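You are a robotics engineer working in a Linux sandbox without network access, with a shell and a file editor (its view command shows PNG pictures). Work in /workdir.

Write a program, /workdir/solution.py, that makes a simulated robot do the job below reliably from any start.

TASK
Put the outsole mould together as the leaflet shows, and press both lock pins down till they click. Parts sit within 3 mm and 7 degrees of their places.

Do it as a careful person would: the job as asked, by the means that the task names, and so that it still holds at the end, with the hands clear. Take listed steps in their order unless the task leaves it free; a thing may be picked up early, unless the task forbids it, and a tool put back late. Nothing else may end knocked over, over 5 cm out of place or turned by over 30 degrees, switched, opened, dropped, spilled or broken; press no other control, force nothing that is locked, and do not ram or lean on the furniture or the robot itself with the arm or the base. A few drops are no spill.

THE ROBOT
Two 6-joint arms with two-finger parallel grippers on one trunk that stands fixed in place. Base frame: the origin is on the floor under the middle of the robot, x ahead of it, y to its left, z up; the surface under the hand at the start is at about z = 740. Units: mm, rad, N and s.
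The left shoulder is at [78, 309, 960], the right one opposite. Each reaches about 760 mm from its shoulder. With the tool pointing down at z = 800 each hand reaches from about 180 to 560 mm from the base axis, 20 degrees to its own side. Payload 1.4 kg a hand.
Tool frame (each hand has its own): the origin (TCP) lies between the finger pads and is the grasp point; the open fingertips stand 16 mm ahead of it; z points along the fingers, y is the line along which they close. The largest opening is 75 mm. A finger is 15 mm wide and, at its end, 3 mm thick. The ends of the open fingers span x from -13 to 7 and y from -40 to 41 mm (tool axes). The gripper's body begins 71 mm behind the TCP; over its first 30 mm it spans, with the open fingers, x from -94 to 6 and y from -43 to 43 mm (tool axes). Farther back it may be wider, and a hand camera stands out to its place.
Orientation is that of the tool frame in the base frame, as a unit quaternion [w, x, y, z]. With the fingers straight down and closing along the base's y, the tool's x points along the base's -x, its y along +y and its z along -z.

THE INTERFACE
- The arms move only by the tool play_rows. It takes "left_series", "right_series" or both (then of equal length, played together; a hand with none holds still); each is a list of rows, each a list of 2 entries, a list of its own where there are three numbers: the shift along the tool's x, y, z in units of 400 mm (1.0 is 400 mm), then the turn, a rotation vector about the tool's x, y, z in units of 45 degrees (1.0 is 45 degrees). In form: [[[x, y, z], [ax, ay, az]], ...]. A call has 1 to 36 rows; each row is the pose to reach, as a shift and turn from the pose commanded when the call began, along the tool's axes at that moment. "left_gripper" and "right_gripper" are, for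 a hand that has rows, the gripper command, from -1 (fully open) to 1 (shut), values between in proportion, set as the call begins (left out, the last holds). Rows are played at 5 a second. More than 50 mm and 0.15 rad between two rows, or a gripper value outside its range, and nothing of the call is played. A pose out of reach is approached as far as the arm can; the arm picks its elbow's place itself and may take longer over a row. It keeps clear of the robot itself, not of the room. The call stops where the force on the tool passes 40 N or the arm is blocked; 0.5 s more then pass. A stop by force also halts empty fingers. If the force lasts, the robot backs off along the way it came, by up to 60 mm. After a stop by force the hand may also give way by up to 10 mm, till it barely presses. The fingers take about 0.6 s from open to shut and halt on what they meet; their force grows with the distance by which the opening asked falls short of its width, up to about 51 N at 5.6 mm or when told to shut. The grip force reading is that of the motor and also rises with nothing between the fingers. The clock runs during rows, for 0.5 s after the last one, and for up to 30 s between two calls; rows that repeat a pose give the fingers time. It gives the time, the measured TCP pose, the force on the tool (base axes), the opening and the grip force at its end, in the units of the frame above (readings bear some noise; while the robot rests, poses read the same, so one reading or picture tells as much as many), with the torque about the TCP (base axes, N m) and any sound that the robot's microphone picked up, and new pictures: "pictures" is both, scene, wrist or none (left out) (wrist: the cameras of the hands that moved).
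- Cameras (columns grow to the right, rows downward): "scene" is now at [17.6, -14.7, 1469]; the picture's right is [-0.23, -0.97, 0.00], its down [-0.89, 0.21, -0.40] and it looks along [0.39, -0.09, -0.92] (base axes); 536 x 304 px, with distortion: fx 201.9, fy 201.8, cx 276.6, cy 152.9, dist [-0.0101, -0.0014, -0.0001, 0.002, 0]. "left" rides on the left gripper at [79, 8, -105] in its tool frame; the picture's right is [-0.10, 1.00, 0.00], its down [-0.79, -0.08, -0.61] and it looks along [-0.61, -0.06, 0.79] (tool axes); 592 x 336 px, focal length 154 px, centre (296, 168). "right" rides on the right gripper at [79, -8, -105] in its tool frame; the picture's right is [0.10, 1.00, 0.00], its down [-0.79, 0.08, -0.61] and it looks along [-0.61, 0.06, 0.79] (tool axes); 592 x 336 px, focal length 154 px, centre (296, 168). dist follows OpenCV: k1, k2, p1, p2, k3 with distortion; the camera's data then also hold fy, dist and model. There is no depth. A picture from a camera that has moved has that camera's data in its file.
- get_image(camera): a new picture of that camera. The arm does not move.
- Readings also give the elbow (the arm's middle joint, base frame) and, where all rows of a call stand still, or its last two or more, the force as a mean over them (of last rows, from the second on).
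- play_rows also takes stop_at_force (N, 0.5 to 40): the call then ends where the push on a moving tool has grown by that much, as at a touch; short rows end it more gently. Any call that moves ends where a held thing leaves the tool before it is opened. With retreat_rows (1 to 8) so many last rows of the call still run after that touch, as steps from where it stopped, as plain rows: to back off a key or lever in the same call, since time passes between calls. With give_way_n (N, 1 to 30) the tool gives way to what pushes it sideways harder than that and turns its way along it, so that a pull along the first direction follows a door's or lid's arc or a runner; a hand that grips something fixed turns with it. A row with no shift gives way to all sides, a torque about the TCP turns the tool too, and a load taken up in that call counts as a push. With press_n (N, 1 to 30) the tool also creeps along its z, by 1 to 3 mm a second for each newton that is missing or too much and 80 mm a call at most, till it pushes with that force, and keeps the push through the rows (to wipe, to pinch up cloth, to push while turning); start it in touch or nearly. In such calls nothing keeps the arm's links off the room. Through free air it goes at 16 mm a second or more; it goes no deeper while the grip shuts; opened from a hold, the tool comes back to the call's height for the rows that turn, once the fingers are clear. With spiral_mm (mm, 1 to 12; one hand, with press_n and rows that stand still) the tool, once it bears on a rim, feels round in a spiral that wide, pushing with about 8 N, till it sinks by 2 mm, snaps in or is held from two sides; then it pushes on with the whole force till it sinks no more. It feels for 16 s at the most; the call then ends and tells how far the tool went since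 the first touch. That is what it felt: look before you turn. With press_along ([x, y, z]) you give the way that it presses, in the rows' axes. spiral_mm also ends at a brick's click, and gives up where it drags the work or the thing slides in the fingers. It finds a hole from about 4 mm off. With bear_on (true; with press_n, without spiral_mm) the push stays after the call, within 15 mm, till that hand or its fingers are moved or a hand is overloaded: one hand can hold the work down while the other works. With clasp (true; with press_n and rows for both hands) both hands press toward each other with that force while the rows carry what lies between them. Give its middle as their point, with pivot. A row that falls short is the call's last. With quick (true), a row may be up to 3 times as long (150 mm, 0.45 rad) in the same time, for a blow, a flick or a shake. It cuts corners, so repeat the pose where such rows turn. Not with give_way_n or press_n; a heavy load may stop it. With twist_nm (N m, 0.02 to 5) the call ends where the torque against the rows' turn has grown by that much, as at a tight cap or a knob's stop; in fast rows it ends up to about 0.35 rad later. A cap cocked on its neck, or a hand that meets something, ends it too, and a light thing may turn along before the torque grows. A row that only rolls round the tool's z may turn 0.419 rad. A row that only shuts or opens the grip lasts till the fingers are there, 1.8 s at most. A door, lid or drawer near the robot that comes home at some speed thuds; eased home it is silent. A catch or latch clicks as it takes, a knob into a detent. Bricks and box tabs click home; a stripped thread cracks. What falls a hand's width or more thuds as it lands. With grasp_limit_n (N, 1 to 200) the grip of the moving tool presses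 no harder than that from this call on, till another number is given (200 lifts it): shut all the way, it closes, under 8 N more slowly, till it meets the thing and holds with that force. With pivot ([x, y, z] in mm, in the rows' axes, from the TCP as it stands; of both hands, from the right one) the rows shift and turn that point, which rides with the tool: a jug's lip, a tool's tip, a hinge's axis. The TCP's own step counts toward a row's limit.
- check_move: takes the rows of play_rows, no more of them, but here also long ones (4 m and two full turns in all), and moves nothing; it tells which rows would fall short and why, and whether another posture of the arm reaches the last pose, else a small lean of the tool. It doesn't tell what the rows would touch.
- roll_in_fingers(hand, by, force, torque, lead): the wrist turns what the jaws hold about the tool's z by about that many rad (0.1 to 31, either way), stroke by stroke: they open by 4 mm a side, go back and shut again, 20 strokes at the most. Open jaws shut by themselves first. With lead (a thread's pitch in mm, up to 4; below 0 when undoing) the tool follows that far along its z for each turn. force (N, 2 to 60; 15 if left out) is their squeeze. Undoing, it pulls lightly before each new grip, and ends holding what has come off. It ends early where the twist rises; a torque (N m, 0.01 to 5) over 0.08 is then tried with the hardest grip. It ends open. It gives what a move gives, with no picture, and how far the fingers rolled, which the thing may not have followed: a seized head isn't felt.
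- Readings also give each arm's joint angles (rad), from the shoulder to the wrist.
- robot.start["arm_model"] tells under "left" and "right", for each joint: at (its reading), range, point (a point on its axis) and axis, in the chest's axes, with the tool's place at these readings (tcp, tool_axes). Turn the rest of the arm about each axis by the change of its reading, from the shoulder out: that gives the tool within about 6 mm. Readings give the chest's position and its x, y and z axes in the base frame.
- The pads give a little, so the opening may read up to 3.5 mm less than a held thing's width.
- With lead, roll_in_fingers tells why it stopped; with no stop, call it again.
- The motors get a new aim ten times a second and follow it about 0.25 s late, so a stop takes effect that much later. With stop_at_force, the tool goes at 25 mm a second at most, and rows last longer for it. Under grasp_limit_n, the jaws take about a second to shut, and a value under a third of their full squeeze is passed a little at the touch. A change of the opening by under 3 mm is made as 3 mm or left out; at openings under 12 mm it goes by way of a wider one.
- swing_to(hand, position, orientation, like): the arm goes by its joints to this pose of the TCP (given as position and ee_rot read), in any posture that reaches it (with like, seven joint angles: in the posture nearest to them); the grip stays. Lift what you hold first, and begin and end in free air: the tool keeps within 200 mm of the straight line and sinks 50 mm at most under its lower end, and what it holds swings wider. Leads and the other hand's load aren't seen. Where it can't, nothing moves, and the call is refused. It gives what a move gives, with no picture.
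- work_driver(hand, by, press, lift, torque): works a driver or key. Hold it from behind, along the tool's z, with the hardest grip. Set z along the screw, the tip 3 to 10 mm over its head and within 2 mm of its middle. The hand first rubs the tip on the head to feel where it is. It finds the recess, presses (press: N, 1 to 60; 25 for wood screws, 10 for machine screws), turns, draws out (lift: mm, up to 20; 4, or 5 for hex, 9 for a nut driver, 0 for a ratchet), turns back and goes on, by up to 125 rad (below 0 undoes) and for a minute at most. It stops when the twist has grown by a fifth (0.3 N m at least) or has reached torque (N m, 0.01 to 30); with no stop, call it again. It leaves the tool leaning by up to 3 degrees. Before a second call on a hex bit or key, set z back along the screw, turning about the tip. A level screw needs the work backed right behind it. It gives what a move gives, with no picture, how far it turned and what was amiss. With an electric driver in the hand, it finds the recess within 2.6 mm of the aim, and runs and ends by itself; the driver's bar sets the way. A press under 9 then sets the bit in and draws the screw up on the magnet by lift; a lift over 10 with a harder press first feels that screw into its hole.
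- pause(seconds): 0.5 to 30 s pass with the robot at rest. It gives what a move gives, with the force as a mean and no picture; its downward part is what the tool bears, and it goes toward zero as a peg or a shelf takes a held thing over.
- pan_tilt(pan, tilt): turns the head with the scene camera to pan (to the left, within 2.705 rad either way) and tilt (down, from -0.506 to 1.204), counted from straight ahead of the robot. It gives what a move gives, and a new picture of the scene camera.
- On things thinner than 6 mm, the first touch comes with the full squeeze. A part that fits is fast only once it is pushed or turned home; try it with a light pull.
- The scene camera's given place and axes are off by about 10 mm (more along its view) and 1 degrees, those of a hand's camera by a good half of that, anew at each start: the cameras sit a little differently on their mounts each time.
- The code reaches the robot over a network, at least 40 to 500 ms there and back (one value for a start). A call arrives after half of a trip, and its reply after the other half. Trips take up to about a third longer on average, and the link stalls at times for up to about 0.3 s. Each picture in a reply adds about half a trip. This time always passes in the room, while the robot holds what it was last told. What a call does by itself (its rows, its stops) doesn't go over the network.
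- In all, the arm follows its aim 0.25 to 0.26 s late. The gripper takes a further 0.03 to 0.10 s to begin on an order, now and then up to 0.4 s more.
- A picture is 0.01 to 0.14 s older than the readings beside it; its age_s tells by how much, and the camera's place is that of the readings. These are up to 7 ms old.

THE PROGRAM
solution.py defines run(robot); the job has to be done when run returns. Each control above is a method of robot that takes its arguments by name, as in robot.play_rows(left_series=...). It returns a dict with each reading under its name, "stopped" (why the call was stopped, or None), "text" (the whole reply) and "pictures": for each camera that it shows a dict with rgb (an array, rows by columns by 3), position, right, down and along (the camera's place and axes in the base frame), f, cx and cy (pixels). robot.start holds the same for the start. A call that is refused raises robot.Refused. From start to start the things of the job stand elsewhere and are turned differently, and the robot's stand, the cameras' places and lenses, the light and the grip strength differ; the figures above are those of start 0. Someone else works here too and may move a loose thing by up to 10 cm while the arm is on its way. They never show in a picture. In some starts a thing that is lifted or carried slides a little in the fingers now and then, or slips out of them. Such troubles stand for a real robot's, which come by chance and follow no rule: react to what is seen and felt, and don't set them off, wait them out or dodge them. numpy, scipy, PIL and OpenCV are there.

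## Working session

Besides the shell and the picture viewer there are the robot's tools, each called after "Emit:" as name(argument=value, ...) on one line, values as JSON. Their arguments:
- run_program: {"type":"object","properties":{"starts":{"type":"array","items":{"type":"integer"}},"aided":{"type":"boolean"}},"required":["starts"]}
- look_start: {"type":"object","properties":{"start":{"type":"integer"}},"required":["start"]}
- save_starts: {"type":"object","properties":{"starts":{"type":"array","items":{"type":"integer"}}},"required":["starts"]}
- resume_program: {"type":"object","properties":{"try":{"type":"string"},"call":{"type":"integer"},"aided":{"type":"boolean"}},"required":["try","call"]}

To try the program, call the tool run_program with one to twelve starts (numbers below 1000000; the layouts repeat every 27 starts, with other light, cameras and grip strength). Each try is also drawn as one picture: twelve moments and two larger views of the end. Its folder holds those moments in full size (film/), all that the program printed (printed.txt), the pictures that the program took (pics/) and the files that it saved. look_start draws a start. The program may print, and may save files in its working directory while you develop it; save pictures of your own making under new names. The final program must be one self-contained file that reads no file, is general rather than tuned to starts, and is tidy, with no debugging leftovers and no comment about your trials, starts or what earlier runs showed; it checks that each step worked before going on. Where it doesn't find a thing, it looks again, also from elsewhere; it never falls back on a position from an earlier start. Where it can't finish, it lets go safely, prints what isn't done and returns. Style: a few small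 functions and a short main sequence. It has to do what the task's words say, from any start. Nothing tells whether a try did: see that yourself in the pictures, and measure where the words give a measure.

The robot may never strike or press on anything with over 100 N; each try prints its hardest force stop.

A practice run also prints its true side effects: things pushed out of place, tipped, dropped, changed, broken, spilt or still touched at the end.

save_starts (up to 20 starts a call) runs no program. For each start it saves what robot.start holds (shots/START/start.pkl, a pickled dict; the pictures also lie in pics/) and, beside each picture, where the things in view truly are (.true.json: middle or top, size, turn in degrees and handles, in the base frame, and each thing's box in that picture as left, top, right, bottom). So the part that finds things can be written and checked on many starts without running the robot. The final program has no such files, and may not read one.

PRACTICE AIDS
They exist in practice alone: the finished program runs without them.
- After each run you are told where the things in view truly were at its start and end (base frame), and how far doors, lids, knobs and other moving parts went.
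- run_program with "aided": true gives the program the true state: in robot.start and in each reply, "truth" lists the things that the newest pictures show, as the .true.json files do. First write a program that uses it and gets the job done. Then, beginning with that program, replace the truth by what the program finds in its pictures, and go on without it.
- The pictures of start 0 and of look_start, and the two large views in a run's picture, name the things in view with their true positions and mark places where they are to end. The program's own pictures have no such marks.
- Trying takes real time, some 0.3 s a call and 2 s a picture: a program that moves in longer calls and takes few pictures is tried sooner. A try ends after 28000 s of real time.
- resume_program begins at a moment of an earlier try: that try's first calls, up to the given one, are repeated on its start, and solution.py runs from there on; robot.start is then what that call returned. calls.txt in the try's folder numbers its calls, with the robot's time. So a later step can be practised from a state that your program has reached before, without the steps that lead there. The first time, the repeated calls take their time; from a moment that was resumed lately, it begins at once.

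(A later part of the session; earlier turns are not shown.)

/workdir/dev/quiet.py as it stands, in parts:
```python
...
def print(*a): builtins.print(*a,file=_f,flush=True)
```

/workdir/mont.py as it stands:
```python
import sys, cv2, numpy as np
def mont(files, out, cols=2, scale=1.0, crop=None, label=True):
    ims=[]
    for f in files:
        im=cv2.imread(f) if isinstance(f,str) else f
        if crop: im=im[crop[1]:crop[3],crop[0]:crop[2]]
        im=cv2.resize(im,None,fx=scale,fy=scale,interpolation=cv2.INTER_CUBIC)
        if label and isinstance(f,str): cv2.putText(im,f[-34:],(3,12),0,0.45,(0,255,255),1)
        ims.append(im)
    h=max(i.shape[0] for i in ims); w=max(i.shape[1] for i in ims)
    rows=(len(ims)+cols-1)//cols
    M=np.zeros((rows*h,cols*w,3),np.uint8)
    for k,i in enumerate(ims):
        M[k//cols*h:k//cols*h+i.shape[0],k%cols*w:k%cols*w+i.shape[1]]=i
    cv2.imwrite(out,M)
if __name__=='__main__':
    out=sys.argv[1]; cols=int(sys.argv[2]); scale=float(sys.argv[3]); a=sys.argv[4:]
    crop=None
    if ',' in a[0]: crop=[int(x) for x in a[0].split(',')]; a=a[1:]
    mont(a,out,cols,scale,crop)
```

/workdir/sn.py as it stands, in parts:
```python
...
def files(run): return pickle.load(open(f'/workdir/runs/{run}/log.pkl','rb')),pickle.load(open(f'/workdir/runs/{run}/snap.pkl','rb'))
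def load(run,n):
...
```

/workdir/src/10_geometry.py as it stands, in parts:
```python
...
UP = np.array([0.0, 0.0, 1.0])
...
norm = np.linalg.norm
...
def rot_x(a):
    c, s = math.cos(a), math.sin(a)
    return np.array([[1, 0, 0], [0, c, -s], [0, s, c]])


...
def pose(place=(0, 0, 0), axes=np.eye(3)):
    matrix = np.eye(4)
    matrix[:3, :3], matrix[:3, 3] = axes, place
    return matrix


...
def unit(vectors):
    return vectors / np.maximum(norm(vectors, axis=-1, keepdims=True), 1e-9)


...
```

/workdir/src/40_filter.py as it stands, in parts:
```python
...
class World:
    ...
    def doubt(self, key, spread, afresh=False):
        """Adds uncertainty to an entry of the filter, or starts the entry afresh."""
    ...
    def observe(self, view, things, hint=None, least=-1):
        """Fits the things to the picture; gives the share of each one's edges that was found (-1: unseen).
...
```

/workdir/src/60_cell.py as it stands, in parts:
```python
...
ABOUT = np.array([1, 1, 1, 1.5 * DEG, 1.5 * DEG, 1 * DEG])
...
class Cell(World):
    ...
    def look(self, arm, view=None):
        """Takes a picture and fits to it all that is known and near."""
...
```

View /workdir/v/c.png

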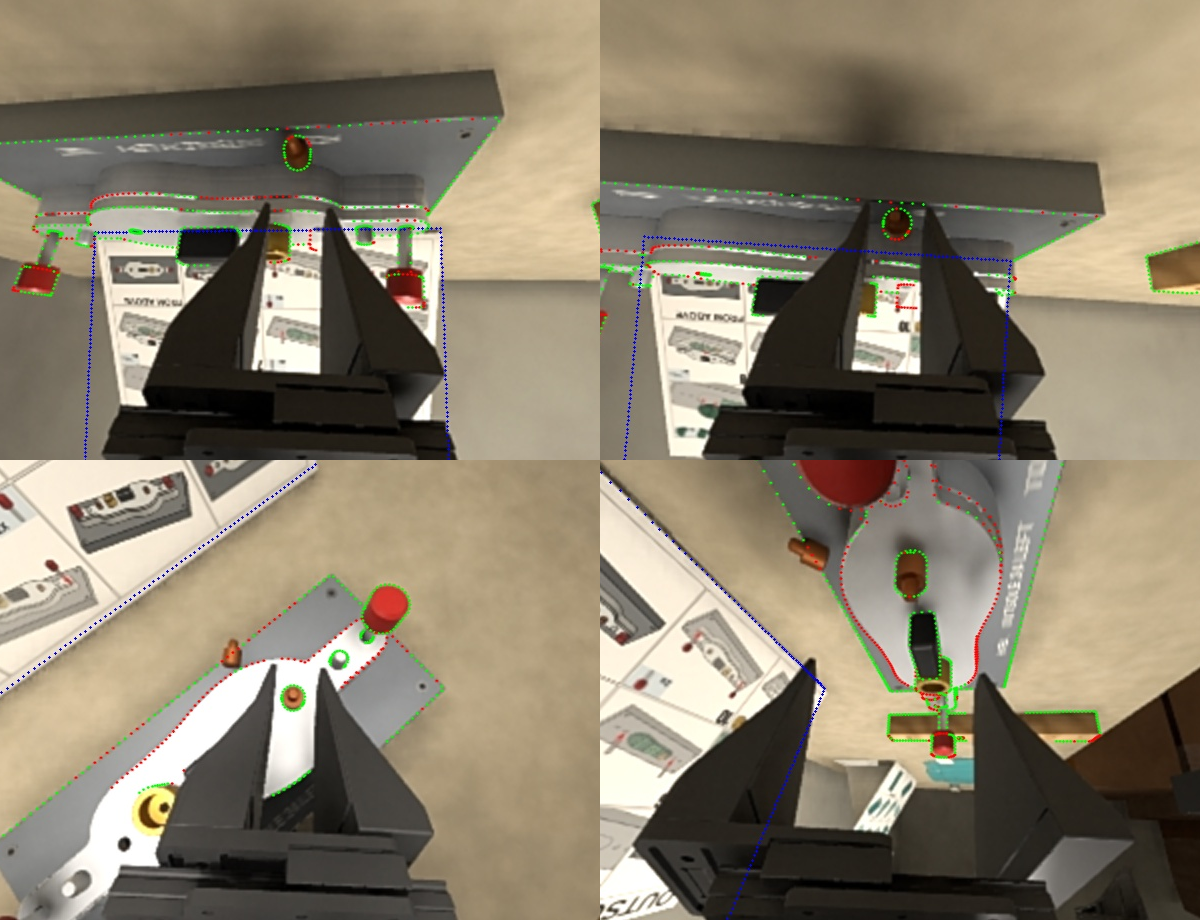

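```bash
cd /workdir; grep -h "plan vent\|no plan vent" runs/0[6-9]*/out.txt -H | awk '{print}' | grep -v "up \[-\?[0-9]\.[0-9]* -\?[0-9]\.[0-9]* *\]" | cut -c1-210 | awk '!s[substr($0,1,17) substr($0,index($0,"vent"),22)]++' | head -50; cat sn.py; cat t_drag.py | head -60; cat src/10_geometry.py | sed -n 1,150p
```

```text
runs/062_start11/out.txt:[1035] == no plan vent [-34.3 102.4 6.6] yaw -111.2 up [-15.2 -55.2] true err [-0.3 1.7 -0.5] yaw -16 tilt 90
runs/062_start11/out.txt:[1541] == no plan vent [-56. 85.9 6.6] yaw 97.6 up [11.5 -56.1] true err [-0.3 0.1 0.5] yaw 7 tilt 90
runs/062_start11/out.txt:[2019] == no plan vent [-54.7 52.3 35. ] yaw 177.9 up [-45.7 -34.5] true err [-9. -29.7 29.1] yaw 7 tilt 90
runs/062_start9/out.txt:[785] == no plan vent [-406.2 173.3 6.6] yaw -86.6 up [3.2 -57.2] true err [-4. 8.3 -0.4] yaw 174 tilt 90
runs/062_start9/out.txt:[794] == no plan vent [-392.7 111.4 6.6] yaw -104.3 up [-13.2 -55.7] true err [-0.3 4.7 0.5] yaw 157 tilt 90
runs/062_start9/out.txt:[803] == no plan vent [-405.9 24.7 6.6] yaw 56.5 up [37.1 43.7] true err [-1.7 -0.7 0.5] yaw 143 tilt 90
runs/062_start9/out.txt:[813] == no plan vent [-368.6 -40.2 6.6] yaw 76.5 up [2.6 57.2] true err [-1.4 -1.2 0.5] yaw 179 tilt 90
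runs/062_start9/out.txt:[822] == no plan vent [-379.8 -108.8 6.6] yaw 140.9 up [10.3 56.4] true err [-1.3 -0.9 0.5] yaw 169 tilt 90
runs/062_start9/out.txt:[831] == no plan vent [-357.9 -111.5 6.6] yaw 58.9 up [13.1 55.8] true err [-0.9 0.3 -0.5] yaw 169 tilt 90
runs/062_start9/out.txt:[849] == no plan vent [-351.5 -190.6 6.6] yaw 120.1 up [-2. 57.3] true err [-1.1 -1.6 0.5] yaw 181 tilt 90
runs/074_start14/out.txt:[976] == plan vent [50.4 12. 67.5] yaw -126.4 up [29.5 48.2] true err [-3.8 -1.6 0.8] yaw 1 tilt 90 | l c25.3 w13 p36/45 y58/120 o25 tilt0.01 -> None [77. -171. 7.] 32.6s
runs/074_start14/out.txt:[1000] == plan vent [72.8 -171.8 7.5] yaw 143.2 up [-28.7 49.5] true err [1.5 -1.2 1. ] yaw 29 tilt 90 | l c19.7 w13 p-8/-5 y-60/120 o25 tilt-0.02 -> None [-147. -194. 7.] 54.9s
runs/074_start14/out.txt:[1024] == plan vent [-148.6 -194.1 8.1] yaw 116.4 up [28.7 -49.6] true err [0.2 -0.8 2.3] yaw 209 tilt 90 | l c14.9 w13 p-24/66 y-60/59 o25 tilt-0.00 -> vent [-66. -1. 51.] 0.5s
runs/075_start14/out.txt:[833] == plan vent [-20.6 -170.2 6.6] yaw -101.6 up [16.5 54.9] true err [-0.1 -0.7 -0.5] yaw -14 tilt 90 | l c19.4 w13 p0/0 y73/90 o25 tilt-0.00 -> None [-70. -218. 7.] 28.6s
runs/075_start14/out.txt:[854] == plan vent [-70.7 -217.9 6.5] yaw 83.1 up [0.4 57.3] true err [0.1 0.1 0.6] yaw -1 tilt 90 | l c23.6 w13 p-24/66 y90/59 o25 tilt-0.00 -> vent [58. -0. 51.] 0.5s
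runs/083_start34/out.txt:[862] == plan vent [-74.9 63.2 34.4] yaw -72.3 up [27.6 -50.2] true err [0.7 -0.6 -0.2] yaw 212 tilt 90 | l c24.0 w13 p22/25 y119/-0 o25 tilt0.01 -> None [83. -205. 7.] 93.7s
runs/083_start34/out.txt:[887] == plan vent [82.2 -203.5 6.8] yaw 3.8 up [-57.3 0.1] true err [-0.1 0.5 0.1] yaw 90 tilt 90 | r c11.7 w13 p-23/66 y180/121 o25 tilt0.00 -> vent [58. -1. 51.] 0.2s
runs/083_start34/out.txt:[963] == no plan vent [167. -15.5 6.6] yaw 122.2 up [-41.4 39.6] true err [-1.6 0.5 0.5] yaw 41 tilt 90
runs/083_start34/out.txt:[970] == plan vent [199.9 11.4 6.7] yaw 134.6 up [-40.9 40.1] true err [31.5 24.4 0.6] yaw 47 tilt 90 | r c22.3 w13 p0/0 y136/150 o25 tilt-0.00 -> None [291. -167. 7.] 123.0s
runs/083_start34/out.txt:[985] == no plan vent [168.7 -12.5 6.6] yaw 109.7 up [-42.2 38.7] true err [0. 0.3 0.5] yaw 47 tilt 90
runs/083_start34/out.txt:[992] == plan vent [189.7 -49. 6.6] yaw 14.1 up [-42.3 38.6] true err [9. -49.3 -0.5] yaw 227 tilt 90 | r c23.0 w13 p15/15 y138/180 o25 tilt-0.00 -> None [223. -160. 7.] 92.6s
runs/083_start34/out.txt:[1007] == plan vent [180.9 0.8 6.6] yaw 123.0 up [-43.7 37. ] true err [-0.1 0.3 -0.5] yaw 227 tilt 90 | r c26.9 w13 p40/40 y140/120 o25 tilt-0.00 -> None [-133. -121. 7.] 72.3s
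runs/083_start34/out.txt:[1031] == plan vent [-132.4 -121. 6.4] yaw 130.2 up [-28.4 49.8] true err [-0.7 0.7 -0.6] yaw 209 tilt 90 | l c22.0 w13 p-4/-5 y120/60 o25 tilt0.00 -> None [-147. -171. 7.] 171.5s
runs/083_start34/out.txt:[1054] == plan vent [-144.7 -172.6 6.2] yaw 52.8 up [29.4 49.2] true err [0.2 -0. -0.7] yaw 150 tilt 90 | l c23.6 w13 p-24/66 y59/59 o25 tilt-0.00 -> vent [-66. 0. 51.] 1.5s
runs/083_start39/out.txt:[877] == plan vent [80.9 -32.2 33. ] yaw -101.1 up [-6.4 -53.8] true err [-2.5 2.4 1.2] yaw 16 tilt 90 | l c10.8 w13 p61/-10 y80/-180 o25 tilt0.02 -> vent [-66. -0. 51.] 0.2s
runs/083_start39/out.txt:[894] == plan vent [80.7 -30.6 33. ] yaw -124.7 up [-2.6 -56.4] true err [-2. 3.5 -0.3] yaw 16 tilt 90 | r c27.1 w13 p40/50 y81/180 o25 tilt0.11 -> None [-13. -110. 7.] 81.8s
runs/083_start39/out.txt:[918] == plan vent [-12.8 -111.7 7.6] yaw 103.9 up [57.3 -0.3] true err [-1.1 0.3 0.6] yaw 91 tilt 90 | l c26.6 w13 p-25/66 y-0/58 o25 tilt-0.01 -> vent [-66. -0. 51.] 0.7s
runs/083_start39/out.txt:[1141] == plan vent [15.6 -115.1 6.6] yaw 171.7 up [-57.1 5.2] true err [-0.6 -0.2 -0.5] yaw 89 tilt 90 | l c25.7 w13 p-25/66 y175/74 o25 tilt-0.00 -> vent [-66. 1. 51.] 2.0s
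runs/084_start56/out.txt:[951] == plan vent [-227.5 7.8 6.6] yaw 148.6 up [49.8 -28.2] true err [-0.1 -0.2 -0.5] yaw 58 tilt 90 | l c21.4 w13 p0/0 y150/-60 o25 tilt-0.00 -> None [147. -216. 7.] 115.5s
runs/084_start56/out.txt:[974] == plan vent [144. -217.3 5.5] yaw -12.8 up [-29. 49.4] true err [-0.4 1.3 -0.4] yaw 211 tilt 90 | l c24.4 w13 p-24/66 y121/59 o25 tilt0.01 -> vent [58. -0. 51.] 1.7s
runs/084_start56/out.txt:[1204] == plan vent [77.2 -97.4 6.6] yaw 170.9 up [-56.5 9.8] true err [5. -0.7 -0.5] yaw 79 tilt 90 | l c20.4 w13 p0/0 y170/150 o25 tilt0.00 -> None [-199. -47. 7.] 99.6s
runs/084_start56/out.txt:[1210] == plan vent [54.2 -93.2 8.4] yaw -12.0 up [56.3 -10.6] true err [1.7 -0.1 1.5] yaw 79 tilt 90 | l c15.7 w13 p-24/66 y-11/74 o25 tilt-0.00 -> vent [-66. -1. 51.] 0.4s
runs/090_start31/out.txt:[957] == plan vent [-54.6 -36.8 33. ] yaw -108.4 up [-10.5 -55.1] | r c22.2 w13 p33/-46 y78/-136 o25 tilt0.03 -> vent [59. 1. 51.] 1.0s
runs/090_start31/out.txt:[1036] == no plan vent [38.5 53.5 34. ] yaw -1.7 up [56.1 3.2] 
runs/090_start57/out.txt:[923] == plan vent [-66.5 -94.3 6.6] yaw -88.8 up [-7.2 -56.8] | l c23.0 w13 p35/35 y83/-0 o25 tilt-0.00 -> None [83. -205. 7.] 75.9s
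runs/090_start57/out.txt:[947] == plan vent [81.9 -206.9 4.4] yaw 176.8 up [-57.2 1.1] | r c28.6 w13 p-8/-5 y179/-150 o25 tilt0.00 -> None [151. -198. 7.] 141.3s
runs/090_start57/out.txt:[971] == plan vent [150.6 -196.7 7.2] yaw -127.0 up [-50. -28.] | r c24.4 w13 p-39/51 y-150/90 o25 tilt0.01 -> vent [-65. -0. 51.] 2.2s
runs/090_start57/out.txt:[1098] == plan vent [150.3 -196.9 6.6] yaw 31.6 up [-51.2 -25.8] | r c25.4 w13 p-40/51 y-153/75 o25 tilt-0.00 -> vent [-65. 0. 51.] 1.7s
from core import *
import core,functools
class Fake:
    Refused=Exception
    def __init__(s,st): s.start=st
@functools.lru_cache(2)
def files(run): return pickle.load(open(f'/workdir/runs/{run}/log.pkl','rb')),pickle.load(open(f'/workdir/runs/{run}/snap.pkl','rb'))
def load(run,n):
    (st,L),S=files(run); S=S[n]; c=[x for x in (globals().get('Fitter'),globals().get('Cell')) if x][0](Fake(st)); A={a.name:a for a in c.arms}
    for t in list(c.things): c.remove(t)
    for name,where,h in S['things']:
        t=c.add(name,where.copy(),np.zeros(6)); t.holder=A.get(h)
        if h: A[h].load=t
    c.base=c.things[0]; c.covariance=np.float64(S['cov'])
    for h,d in S['arms'].items():
        A[h].__dict__.update({k:({kk:vv.copy() for kk,vv in v.items()} if k=='errors' else v) for k,v in d.items()}); A[h].aim=A[h].angles
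    a=A[S['arm']]; c.arm=a
    return c,a,View(a,L[n-1][2]['pictures'][a.name])
def ortho(v,M,z,w,h,res):
    u,t=np.meshgrid((np.arange(int(w*res))+.5)/res-w/2,-((np.arange(int(h*res))+.5)/res-h/2))
    P=moved(M,np.stack([u,t,np.full_like(u,z)],-1)); return np.clip(sampled(v.rgb,v.pixels(P))[...,::-1]*150/np.exp(v.arm.table_light),0,255).astype(np.uint8)
def crop(c,v,point,things,half=45,scale=6):
    im=drawview(c,v,[t for t in things if t.prisms[0].tone],scale); x,y=np.int32(v.pixels(np.array(point,float))*scale); im=np.pad(im,((half*scale,)*2,(half*scale,)*2,(0,0)))
    return im[y:y+2*half*scale,x:x+2*half*scale]
from sn import *
c,a,v=load('050_start4',688)
for yaw in (46,90,0,180,-90,-45,135):
    w=pose((-275.7,225,10.1),rot_z(yaw*DEG)@rot_y(90*DEG))@pose((0,0,-31))
    t=c.add('lock pin',w,ON_TABLE); t0=time.time()
    try:
        arm,shift,f,l=best_stroke(c,t)
        print(yaw,np.round(shift),np.round(moved(f,(0,0,16))),'pitch',[round(math.acos(-x[2,2])/DEG) for x in(f,l)],'q3',arm.solve(f)[2].round(2),round(time.time()-t0,1),'s', Site(c,t,pose(shift)@w).cheapest(0)[2])
    except Trouble as e: print(yaw,e,round(time.time()-t0,1))
    c.remove(t)
"""Assembles the outsole mould as its leaflet shows and presses both lock pins home.

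All places are in the mould's frame: the origin lies on the table under the middle of the base,
x runs from heel to toe, y away from the robot and z up. Units are mm and rad.

The hand cameras are the only measure of place. Known shapes are fitted to the edges in every
picture, and one Kalman filter keeps both the parts' poses and the errors of each arm.
"""
import collections
import contextlib
import functools
import itertools
import math

import cv2
import numpy as np
from scipy.interpolate import CubicSpline
from scipy.spatial.transform import Rotation

DEG = math.pi / 180
UP = np.array([0.0, 0.0, 1.0])
LEVEL = 1 - UP
norm = np.linalg.norm


class Trouble(Exception):
    """A step did not work."""


# ---------------------------------------------------------------- geometry

def rot_x(a):
    c, s = math.cos(a), math.sin(a)
    return np.array([[1, 0, 0], [0, c, -s], [0, s, c]])


def rot_y(a):
    c, s = math.cos(a), math.sin(a)
    return np.array([[c, 0, s], [0, 1, 0], [-s, 0, c]])


def rot_z(a):
    c, s = math.cos(a), math.sin(a)
    return np.array([[c, -s, 0], [s, c, 0], [0, 0, 1]])


def rotation(vector):
    return cv2.Rodrigues(np.array(vector, float))[0]


def rotation_vector(matrix):
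    return Rotation.from_matrix(matrix).as_rotvec()


def pose(place=(0, 0, 0), axes=np.eye(3)):
    matrix = np.eye(4)
    matrix[:3, :3], matrix[:3, 3] = axes, place
    return matrix


def inverse(matrix):
    return pose(-matrix[:3, :3].T @ matrix[:3, 3], matrix[:3, :3].T)


def moved(matrix, points):
    return np.asarray(points) @ matrix[:3, :3].T + matrix[:3, 3]


def nudged(matrix, twist):
    """The pose shifted by twist[:3] and turned about its own origin by twist[3:]."""
    return pose(matrix[:3, 3] + twist[:3], rotation(twist[3:]) @ matrix[:3, :3])


def twist_between(start, end):
    return np.r_[end[:3, 3] - start[:3, 3], rotation_vector(end[:3, :3] @ start[:3, :3].T)]


def carried_twist(frame, other):
    """The matrix that gives the twist of another frame which rides on the first."""
    matrix = np.eye(6)
    matrix[:3, 3:] = np.cross(np.eye(3), other[:3, 3] - frame[:3, 3]).T
    return matrix


def raised(matrix, height):
    return pose(UP * height) @ matrix


def heading(matrix, axis=0):
    return math.atan2(matrix[1, axis], matrix[0, axis])


def unit(vectors):
    return vectors / np.maximum(norm(vectors, axis=-1, keepdims=True), 1e-9)


def hand_axes(yaw, pitch):
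    """Fingers down, closing level, and leaning by pitch towards the heading yaw."""
    return rot_z(yaw) @ rot_y(-pitch) @ np.diag([-1.0, 1.0, -1.0])


# ---------------------------------------------------------------- arm kinematics

JOINTS = [(rot_z, 2, (20, 0, 0)), (rot_y, 1, (0, 0, 264)), (rot_y, 1, (245, 0, 60)),
          (rot_y, 1, (74, 0, 0)), (rot_z, 2, (35.3, 0, 0)), (rot_x, 0, (131, 0, -44))]
FLANGE = rot_y(90 * DEG)
JOINT_LOW = np.array([-1.5, -0.3, -1.15, -1.535, -1.535, -2.059])
JOINT_HIGH = np.array([1.5, 2.059, 1.483, 1.535, 1.535, 2.059])


def chain(angles):
    """The tool's pose from the shoulder, and each joint's axis and a point on it."""
    place, axes, pivots, spindles = np.zeros(3), np.eye(3), [], []
    for angle, (turn, axis, link) in zip(angles, JOINTS):
        pivots.append(place)
        spindles.append(axes[:, axis])
        axes = axes @ turn(angle)
        place = place + axes @ link
    return pose(place, axes @ FLANGE), np.array(spindles), np.array(pivots)


def jacobian(angles):
    tool, spindles, pivots = chain(angles)
    return np.vstack([np.cross(spindles, tool[:3, 3] - pivots).T, spindles.T])


def joint_angles(tools):
    """The joint angles for tool poses given from the shoulder; the arm is stretched if they are too far."""
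    x, y, up = np.moveaxis(tools[..., :3, 3] - tools[..., :3, :3] @ (44, 0, 166.3), -1, 0)
    swing, axes = np.arctan2(y, x), tools[..., :3, :3] @ FLANGE.T
    cos, sin = np.cos(swing)[..., None], np.sin(swing)[..., None]
    ahead, across = cos * axes[..., 0, :] + sin * axes[..., 1, :], cos * axes[..., 1, :] - sin * axes[..., 0, :]
    dip = np.arctan2(-axes[..., 2, 0], ahead[..., 0])
    out, up = np.hypot(x, y) - 20 - 74 * np.cos(dip), up + 74 * np.sin(dip)
    forearm = math.hypot(245, 60)
    cosine = (out ** 2 + up ** 2 - 264 ** 2 - forearm ** 2) / (2 * 264 * forearm)
    bend = np.arccos(np.clip(cosine, -1, 1))
    shoulder = np.arctan2(out, up) - np.arctan2(forearm * np.sin(bend), 264 + forearm * cosine)
    elbow = bend - math.atan2(245, 60)
    return np.stack([swing, shoulder, elbow, dip - shoulder - elbow, np.arcsin(np.clip(across[..., 0], -1, 1)),
                     np.arctan2(-across[..., 2], across[..., 1])], -1)


def gravity_torques(angles):
    """Roughly what the arm's own weight asks of each joint, in N m."""
    tool, spindles, pivots = chain(angles)
    centres = np.vstack([(pivots[1:4] + pivots[2:5]) / 2, pivots[4], moved(tool, (-35, 0, -90))])
    weights = np.array([14.4, 9.6, 4.6, 3.9, 7.8])[:, None] * -UP / 1000
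    return np.array([0] + [np.cross(centres[j - 1:] - pivots[j], weights[j - 1:]).sum(0) @ spindles[j]
                           for j in range(1, 6)])
```

```bash
cd /workdir; cat t_cap.py; echo -----; cat t_cap2.py; echo ----; cat t_rel.py; ls -d runs/*/ | wc -l; ls -la runs/*/log.pkl | awk '{s+=$5} END {print s/1e9, NR}'
```

```text
import pickle,glob,re,numpy as np,os,sys
def th(o):
    t=o.get('truth') or []
    return t['things'] if isinstance(t,dict) else t
for d in sorted(glob.glob('runs/0[4-9]*')):
    if not os.path.exists(d+'/log.pkl') or (len(sys.argv)>1 and d[5:8]<sys.argv[1]): continue
    try: st,L=pickle.load(open(d+'/log.pkl','rb'))
    except Exception as e: continue
    T=[th(l[2]) for l in L]
    B=None
    for o in [th(st)]+T:
        b=[x for x in o if x['name']=='pouring bush']
        if b: B=np.array([b[0]['centre'][0]+104,b[0]['centre'][1]-324.7,740]); 
        if b: break
    if B is None: continue
    if abs(b[0]['centre'][2]-779)>1:
        f=[x for o in T for x in o if x['name']=='mould frame']
        if not f: continue
        B=np.array([round((f[0]['centre'][0]-47)/50)*50+47,round((f[0]['centre'][1]-10)/50)*50+10.3,740])
    def P(t): p=t['centre']-B; return np.array([-p[1],p[0],p[2]])
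    for side in (1,-1):
        tr=[]
        for n,o in enumerate(T):
            p=[t for t in o if t['name']=='lock pin' and np.hypot(P(t)[0]-119*side,P(t)[1])<6 and P(t)[2]<95]
            if p: tr.append((n,p[0],o))
        for k in range(1,len(tr)):
            if P(tr[k-1][1])[2]-30>44.5>=P(tr[k][1])[2]-30:
                def S(j):
                    n,p,o=tr[min(j,len(tr)-1)]; q=P(p)
                    s=f"P({q[0]-119*side:.0f},{q[1]:.0f},{q[2]-30:.0f})t{p['tilt']}"
                    for t in o:
                        if t['name']=='mould lid': s+=f" L({P(t)[0]:.0f},{P(t)[1]:.0f})y{t['yaw']+90:.0f}"
                    for t in o:
                        if t['name']=='mould frame': s+=f" F({P(t)[0]:.0f},{P(t)[1]:.0f})"
                    s+=' '+''.join((f'v{P(t)[1]:.0f}' if abs(t['centre'][2]-800)<2.5 and t['tilt']<15 else 'X') for t in o if t['name']=='air vent')
                    return s
                n=tr[k][0]
                w=[(L[n][2][h+'_width']) for h in ('left','right')]
                print(d[5:],n+1,side,'held' if L[n][1].get('right_gripper',L[n][1].get('left_gripper')) is None and min(abs(x-18.5) for x in w)<2 else 'FREE',S(k-1),'>',S(k),'>',S(k+2))
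-----
from sn import *
E=[('058_start2',29,1,'X'),('060_start2',248,1,'X'),('060_start2',202,1,''),('060_start2',186,1,''),('060_start2',174,1,''),('072_start16',765,1,''),('072_start16',816,-1,''),('073_start0',793,1,''),('073_start0',882,-1,''),('073_start18',870,1,''),('073_start18',949,-1,''),('074_start14',788,1,''),('074_start14',882,-1,'X'),('074_start15',784,1,''),('074_start15',880,-1,''),('074_start17',780,1,''),('074_start17',889,-1,''),('075_start10',1047,1,''),('075_start10',1137,-1,''),('075_start14',686,1,'X'),('075_start14',802,-1,''),('075_start19',747,1,''),('075_start19',815,-1,'')]
for run,n,side,x in E:
    S=files(run)[1]
    out=''
    for k in (max(k for k in S if k<n), sorted(k for k in S if k>n)[1]):
        c,a,v=load(run,k)
        lid,fr=c.named('lid')[0],c.named('frame')[0]
        c.doubt(lid,IN_PLAY); c.doubt(fr,IN_PLAY/2)
        v=c.look(a,v)
        pin=min(c.named('lock pin'),key=lambda t:norm(t.where()[:2,3]-(119*side,0)))
        h=np.array([119*side,0,0])
        out+=f" | @{k} tip {(pin.where()[:3,3]-h)} lid {(moved(lid.pose,h)-h)[:2]} fr {(moved(fr.pose,h)-h)[:2]} sd {np.sqrt(np.diag(c.covariance)[c.slots[lid]][:2])}"
    print(f'{x:1}',run,n,out)
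----
import pickle,glob,re,numpy as np,os,sys
def th(o):
    t=o.get('truth') or []
    return t['things'] if isinstance(t,dict) else t
for d in sorted(glob.glob('runs/0[5-9]*')):
    if not os.path.exists(d+'/out.txt') or not os.path.exists(d+'/log.pkl'): continue
    txt=open(d+'/out.txt',errors='ignore').read().split('\n')
    idx=[i for i,l in enumerate(txt) if '== caught lock pin' in l]
    if not idx: continue
    try: st,L=pickle.load(open(d+'/log.pkl','rb'))
    except Exception as e: continue
    for i in idx:
        n=int(re.match(r'\[(\d+)\]',txt[i]).group(1))
        def S(k):
            T=th(L[min(k,len(L))-1][2])
            return ' '.join(f"L{t['centre'][2]-770:.0f}t{t['tilt']}" for t in T if t['name']=='lock pin' and t['centre'][2]>780)+' '+''.join('v' if abs(t['centre'][2]-800)<2.5 and t['tilt']<15 else 'X' for t in T if t['name']=='air vent')
        m=re.search(r'caught lock pin \[([^\]]*)\]',txt[i]).group(1)
        tr=txt[i-1].split(') ')[-1].split()[-6:]
        print(d[5:],n,m,'|',S(n),'->',S(n+1),'|',' '.join(x.split(',')[-1] for x in tr))
148
12.2585 128
```

```bash
cd /workdir; cat core.py; cat t_flip2.py | head -30; cat > t_ends.py <<'E'
from sn import *
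import sn
for run in sys.argv[1:]:
    S=files(run)[1]
    for n in sorted(S):
        if n<800: continue
        ly=[i for i,(nm,w,h) in enumerate(S[n]['things']) if nm=='vent' and not h and abs(w[2,2])<.4]
        if not ly: continue
        c,a,v=load(run,n); t=c.things[ly[0]]
        d=t.pose[:3,3]-v.camera[:3,3]
        if norm(d)>230: continue
        v=c.look(a,v); s0=v.shares[t]
        if s0<0: continue
        head=t.prisms[0]; before=t.pose.copy(); cov=c.covariance.copy(); out=[]
        for g in [before]+[before@pose(UP*(head.top+e),rot_x(math.pi)) for e in (0,head.bottom)]:
            t.pose=g; c.covariance=cov.copy(); c.doubt(t,ABOUT,afresh=True); out.append(c.observe(v,[t],least=2)[0][0])
        print(run,n,np.round(before[:3,3]),np.round(before[:2,2],1),'dist %.0f dot %.2f'%(norm(d),abs(unit(d)@before[:3,2])),'share %.2f'%s0,np.round(out,2),flush=True)
    sn.files.cache_clear()
E
python3 t_ends.py 090_start31 090_start57 083_start34 084_start56 083_start39 2>&1 | cut -c1-150
```

```text
import glob,pickle,sys,time
for f in sorted(glob.glob('/workdir/src/*.py')): exec(compile(open(f).read(),f,'exec'))
from mont import mont
np.set_printoptions(precision=2,suppress=True,linewidth=190)
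def drawview(world,view,things,scale=2,gain=1.3,meas=False):
    im=cv2.resize(np.clip(view.rgb[...,::-1]*gain,0,255).astype(np.uint8),None,fx=scale,fy=scale,interpolation=cv2.INTER_CUBIC)
    for t in things:
        rows,tones=world.visible_edges(view,t) if t else world.finger_edges(view)
        if not len(rows): continue
        px=view.pixels(rows[:,0]); r,n,o,c,s=world.measure(view,t,world.covariance,0)
        for (x,y),oo,cc in zip(px,o,c):
            cv2.circle(im,(int(((x+.5)*scale-.5)*16),int(((y+.5)*scale-.5)*16)),12,(0,255,0) if cc>.3 and abs(oo)<1 else (0,0,255),-1,cv2.LINE_AA,4)
    return im
def robot2world(B): return pose((0,0,-740),rot_z(90*DEG))@pose((-B[0],-B[1]-12,0))
from sn import *
for run,ns in (('083_start39',[879,898,923,1143,1146]),('083_start34',range(849,1080))):
  for n in ns:
    if n not in files(run)[1]: continue
    c,a,v=load(run,n)
    if any(x.load for x in c.arms) or not c.named('vent'): continue
    th=min(c.named('vent'),key=lambda t:t.pose[2,2])
    if th.pose[2,2]>.8 or norm(th.pose[:3,3]-a.tool()[:3,3])>70: continue
    c.look(a,v); s=v.shares[th]
    try: c.check_ends(v,th); r='same'
    except Trouble: r='FLIP'
    print(run,n,round(s,2),r,round(v.shares[th],2))
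090_start31 960 [-55. -36.  33.] [-0.1 -1. ] dist 173 dot 0.92 share 0.72 [0.83 0.54 0.6 ]
090_start31 965 [-55. -35.  33.] [-0. -1.] dist 167 dot 0.97 share 0.76 [0.81 0.56 0.51]
090_start31 967 [-55. -35.  33.] [-0. -1.] dist 162 dot 0.98 share 0.76 [0.76 0.48 0.46]
090_start57 925 [-67. -94.   7.] [-0.1 -1. ] dist 173 dot 0.87 share 0.86 [0.85 0.66 0.61]
090_start57 928 [-67. -94.   7.] [-0.1 -1. ] dist 165 dot 0.91 share 0.91 [0.99 0.71 0.69]
090_start57 930 [-67. -94.   7.] [-0.1 -1. ] dist 159 dot 0.94 share 0.93 [0.91 0.66 0.67]
090_start57 932 [-67. -94.   7.] [-0.1 -1. ] dist 159 dot 0.95 share 0.72 [0.79 0.57 0.6 ]
090_start57 947 [  82. -207.    5.] [-1.  0.] dist 174 dot 0.86 share 0.95 [0.97 0.69 0.67]
090_start57 952 [  78. -207.    7.] [-1.  0.] dist 162 dot 0.35 share 0.84 [0.84 0.58 0.67]
090_start57 954 [  78. -207.    7.] [-1.  0.] dist 147 dot 0.38 share 0.84 [0.85 0.59 0.67]
090_start57 956 [  77. -207.    7.] [-1.  0.] dist 131 dot 0.44 share 0.83 [0.8  0.51 0.67]
090_start57 971 [ 151. -197.    7.] [-0.9 -0.5] dist 158 dot 0.34 share 0.75 [0.76 0.47 0.54]
090_start57 973 [ 151. -197.    8.] [-0.9 -0.5] dist 172 dot 0.13 share 0.70 [0.69 0.29 0.41]
090_start57 975 [ 151. -196.    8.] [-0.9 -0.5] dist 156 dot 0.13 share 0.70 [0.69 0.28 0.45]
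090_start57 977 [ 151. -196.    8.] [-0.9 -0.5] dist 138 dot 0.18 share 0.86 [0.87 0.35 0.48]
090_start57 1090 [ 150. -197.    9.] [-0.9 -0.5] dist 169 dot 0.04 share 0.63 [0.58 0.31 0.43]
090_start57 1100 [ 150. -197.    7.] [-0.9 -0.5] dist 172 dot 0.13 share 0.78 [0.73 0.32 0.47]
090_start57 1102 [ 150. -197.    7.] [-0.9 -0.5] dist 156 dot 0.15 share 0.77 [0.79 0.36 0.46]
090_start57 1106 [ 150. -197.    7.] [-0.9 -0.5] dist 140 dot 0.17 share 0.82 [0.84 0.35 0.47]
083_start34 864 [-76.  63.  35.] [ 0.5 -0.9] dist 175 dot 0.79 share 0.92 [0.92 0.38 0.64]
083_start34 866 [-76.  63.  35.] [ 0.5 -0.9] dist 163 dot 0.84 share 0.84 [0.79 0.2  0.78]
083_start34 868 [-76.  63.  35.] [ 0.5 -0.9] dist 154 dot 0.88 share 0.00 [ 0.  0. -1.]
083_start34 872 [-76.  63.  35.] [ 0.5 -0.9] dist 155 dot 0.87 share 0.67 [0.67 0.   0.49]
083_start34 887 [  82. -203.    7.] [-1.  0.] dist 171 dot 0.80 share 1.00 [1.   0.79 0.66]
083_start34 891 [  82. -204.    7.] [-1.  0.] dist 184 dot 0.07 share 0.79 [0.8  0.37 0.57]
083_start34 894 [  83. -204.    7.] [-1.  0.] dist 166 dot 0.06 share 0.78 [0.79 0.43 0.57]
083_start34 896 [  83. -203.    7.] [-1. -0.] dist 149 dot 0.08 share 0.80 [0.8  0.39 0.6 ]
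083_start34 965 [168. -16.   7.] [-0.7  0.7] dist 174 dot 0.52 share 0.63 [0.7  0.54 0.7 ]
083_start34 967 [168. -16.   7.] [-0.7  0.7] dist 162 dot 0.54 share 0.71 [0.75 0.2  0.36]
083_start34 972 [200.  11.   7.] [-0.7  0.7] dist 173 dot 0.42 share 0.00 [0. 0. 0.]
083_start34 987 [169. -13.   7.] [-0.7  0.7] dist 177 dot 0.12 share 0.52 [0.53 0.2  0.34]
083_start34 989 [169. -13.   7.] [-0.7  0.7] dist 161 dot 0.12 share 0.52 [ 0.54  0.16 -1.  ]
083_start34 994 [190. -49.   7.] [-0.7  0.7] dist 166 dot 0.61 share 0.00 [0. 0. 0.]
083_start34 1009 [180.   1.   7.] [-0.8  0.7] dist 150 dot 0.87 share 0.72 [0.78 0.95 0.91]
083_start34 1012 [180.   0.   7.] [-0.8  0.7] dist 143 dot 0.92 share 0.68 [0.66 0.62 0.8 ]
083_start34 1014 [180.   0.   7.] [-0.8  0.7] dist 143 dot 0.92 share 0.66 [0.6  0.58 0.81]
083_start34 1016 [180.   0.   7.] [-0.8  0.7] dist 138 dot 0.96 share 0.53 [0.57 0.69 0.83]
083_start34 1031 [-132. -121.    6.] [-0.5  0.9] dist 149 dot 0.88 share 0.80 [0.79 0.94 0.95]
083_start34 1035 [-132. -121.    7.] [-0.5  0.9] dist 167 dot 0.31 share 0.82 [0.83 0.37 0.63]
083_start34 1037 [-132. -121.    7.] [-0.5  0.9] dist 151 dot 0.35 share 0.85 [0.85 0.44 0.64]
083_start34 1039 [-132. -121.    6.] [-0.5  0.9] dist 134 dot 0.41 share 0.74 [0.72 0.5  0.67]
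083_start34 1054 [-145. -173.    6.] [0.5 0.9] dist 161 dot 0.32 share 0.82 [0.82 0.47 0.66]
083_start34 1056 [-145. -173.    6.] [0.5 0.9] dist 175 dot 0.03 share 0.78 [0.78 0.36 0.62]
083_start34 1058 [-145. -173.    6.] [0.5 0.9] dist 157 dot 0.02 share 0.74 [0.75 0.39 0.6 ]
083_start34 1063 [-145. -173.    6.] [0.5 0.9] dist 141 dot 0.03 share 0.77 [0.79 0.47 0.6 ]
084_start56 953 [-227.    8.    7.] [ 0.9 -0.5] dist 179 dot 0.57 share 0.97 [0.97 0.49 0.52]
084_start56 956 [-227.    8.    7.] [ 0.9 -0.5] dist 166 dot 0.60 share 0.97 [0.97 0.54 0.56]
084_start56 958 [-227.    8.    7.] [ 0.8 -0.5] dist 152 dot 0.66 share 0.92 [0.92 0.5  0.53]
084_start56 974 [ 144. -217.    5.] [-0.5  0.9] dist 175 dot 0.58 share 0.94 [0.91 0.41 0.46]
084_start56 977 [ 144. -218.    5.] [-0.5  0.9] dist 173 dot 0.04 share 0.66 [0.66 0.39 0.57]
084_start56 979 [ 144. -218.    5.] [-0.5  0.9] dist 156 dot 0.04 share 0.70 [0.73 0.37 0.53]
084_start56 984 [ 144. -218.    5.] [-0.5  0.9] dist 139 dot 0.05 share 0.80 [0.79 0.38 0.6 ]
084_start56 1207 [ 77. -97.   7.] [-1.   0.2] dist 161 dot 0.41 share 0.34 [0.46 0.94 0.9 ]
084_start56 1213 [ 53. -93.   8.] [ 1.  -0.2] dist 172 dot 0.05 share 0.54 [0.64 0.27 0.54]
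084_start56 1216 [ 53. -93.   7.] [ 1.  -0.2] dist 156 dot 0.04 share 0.66 [0.71 0.41 0.57]
084_start56 1221 [ 53. -94.   7.] [ 1.  -0.2] dist 139 dot 0.04 share 0.65 [0.75 0.39 0.59]
083_start39 879 [ 81. -31.  33.] [-0.1 -1. ] dist 157 dot 0.98 share 0.62 [0.79 0.49 0.55]
083_start39 881 [ 81. -31.  33.] [-0.1 -1. ] dist 151 dot 0.97 share 0.33 [0.35 0.35 0.49]
083_start39 886 [ 81. -31.  33.] [-0.1 -1. ] dist 150 dot 0.96 share 0.50 [0.34 0.44 0.57]
083_start39 891 [ 81. -31.  33.] [-0. -1.] dist 150 dot 0.96 share 0.37 [0.41 0.46 0.49]
083_start39 898 [ 80. -30.  33.] [-0. -1.] dist 179 dot 0.96 share 0.62 [0.72 0.54 0.59]
083_start39 900 [ 80. -30.  33.] [ 0. -1.] dist 173 dot 0.98 share 0.60 [0.65 0.54 0.49]
083_start39 903 [ 80. -30.  33.] [ 0. -1.] dist 168 dot 1.00 share 0.51 [0.66 0.62 0.51]
083_start39 918 [ -13. -112.    8.] [ 1. -0.] dist 172 dot 0.97 share 0.96 [0.92 0.78 0.74]
083_start39 923 [ -13. -112.    8.] [ 1. -0.] dist 166 dot 0.04 share 0.31 [0.32 0.74 0.23]
083_start39 927 [ -13. -112.    8.] [ 1. -0.] dist 153 dot 0.02 share 0.28 [0.29 0.71 0.17]
083_start39 930 [ -13. -112.    8.] [ 1. -0.] dist 135 dot 0.01 share 0.32 [0.32 0.75 0.19]
083_start39 1133 [ -10. -113.    9.] [ 1. -0.] dist 154 dot 0.30 share 0.44 [0.48 0.29 0.86]
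083_start39 1143 [  16. -115.    7.] [-1.   0.1] dist 168 dot 0.03 share 0.58 [0.58 0.3  0.48]
083_start39 1145 [  16. -115.    7.] [-1.   0.1] dist 151 dot 0.01 share 0.59 [0.64 0.29 0.5 ]
083_start39 1147 [  16. -115.    7.] [-1.   0.1] dist 134 dot 0.01 share 0.58 [0.61 0.27 0.51]
```

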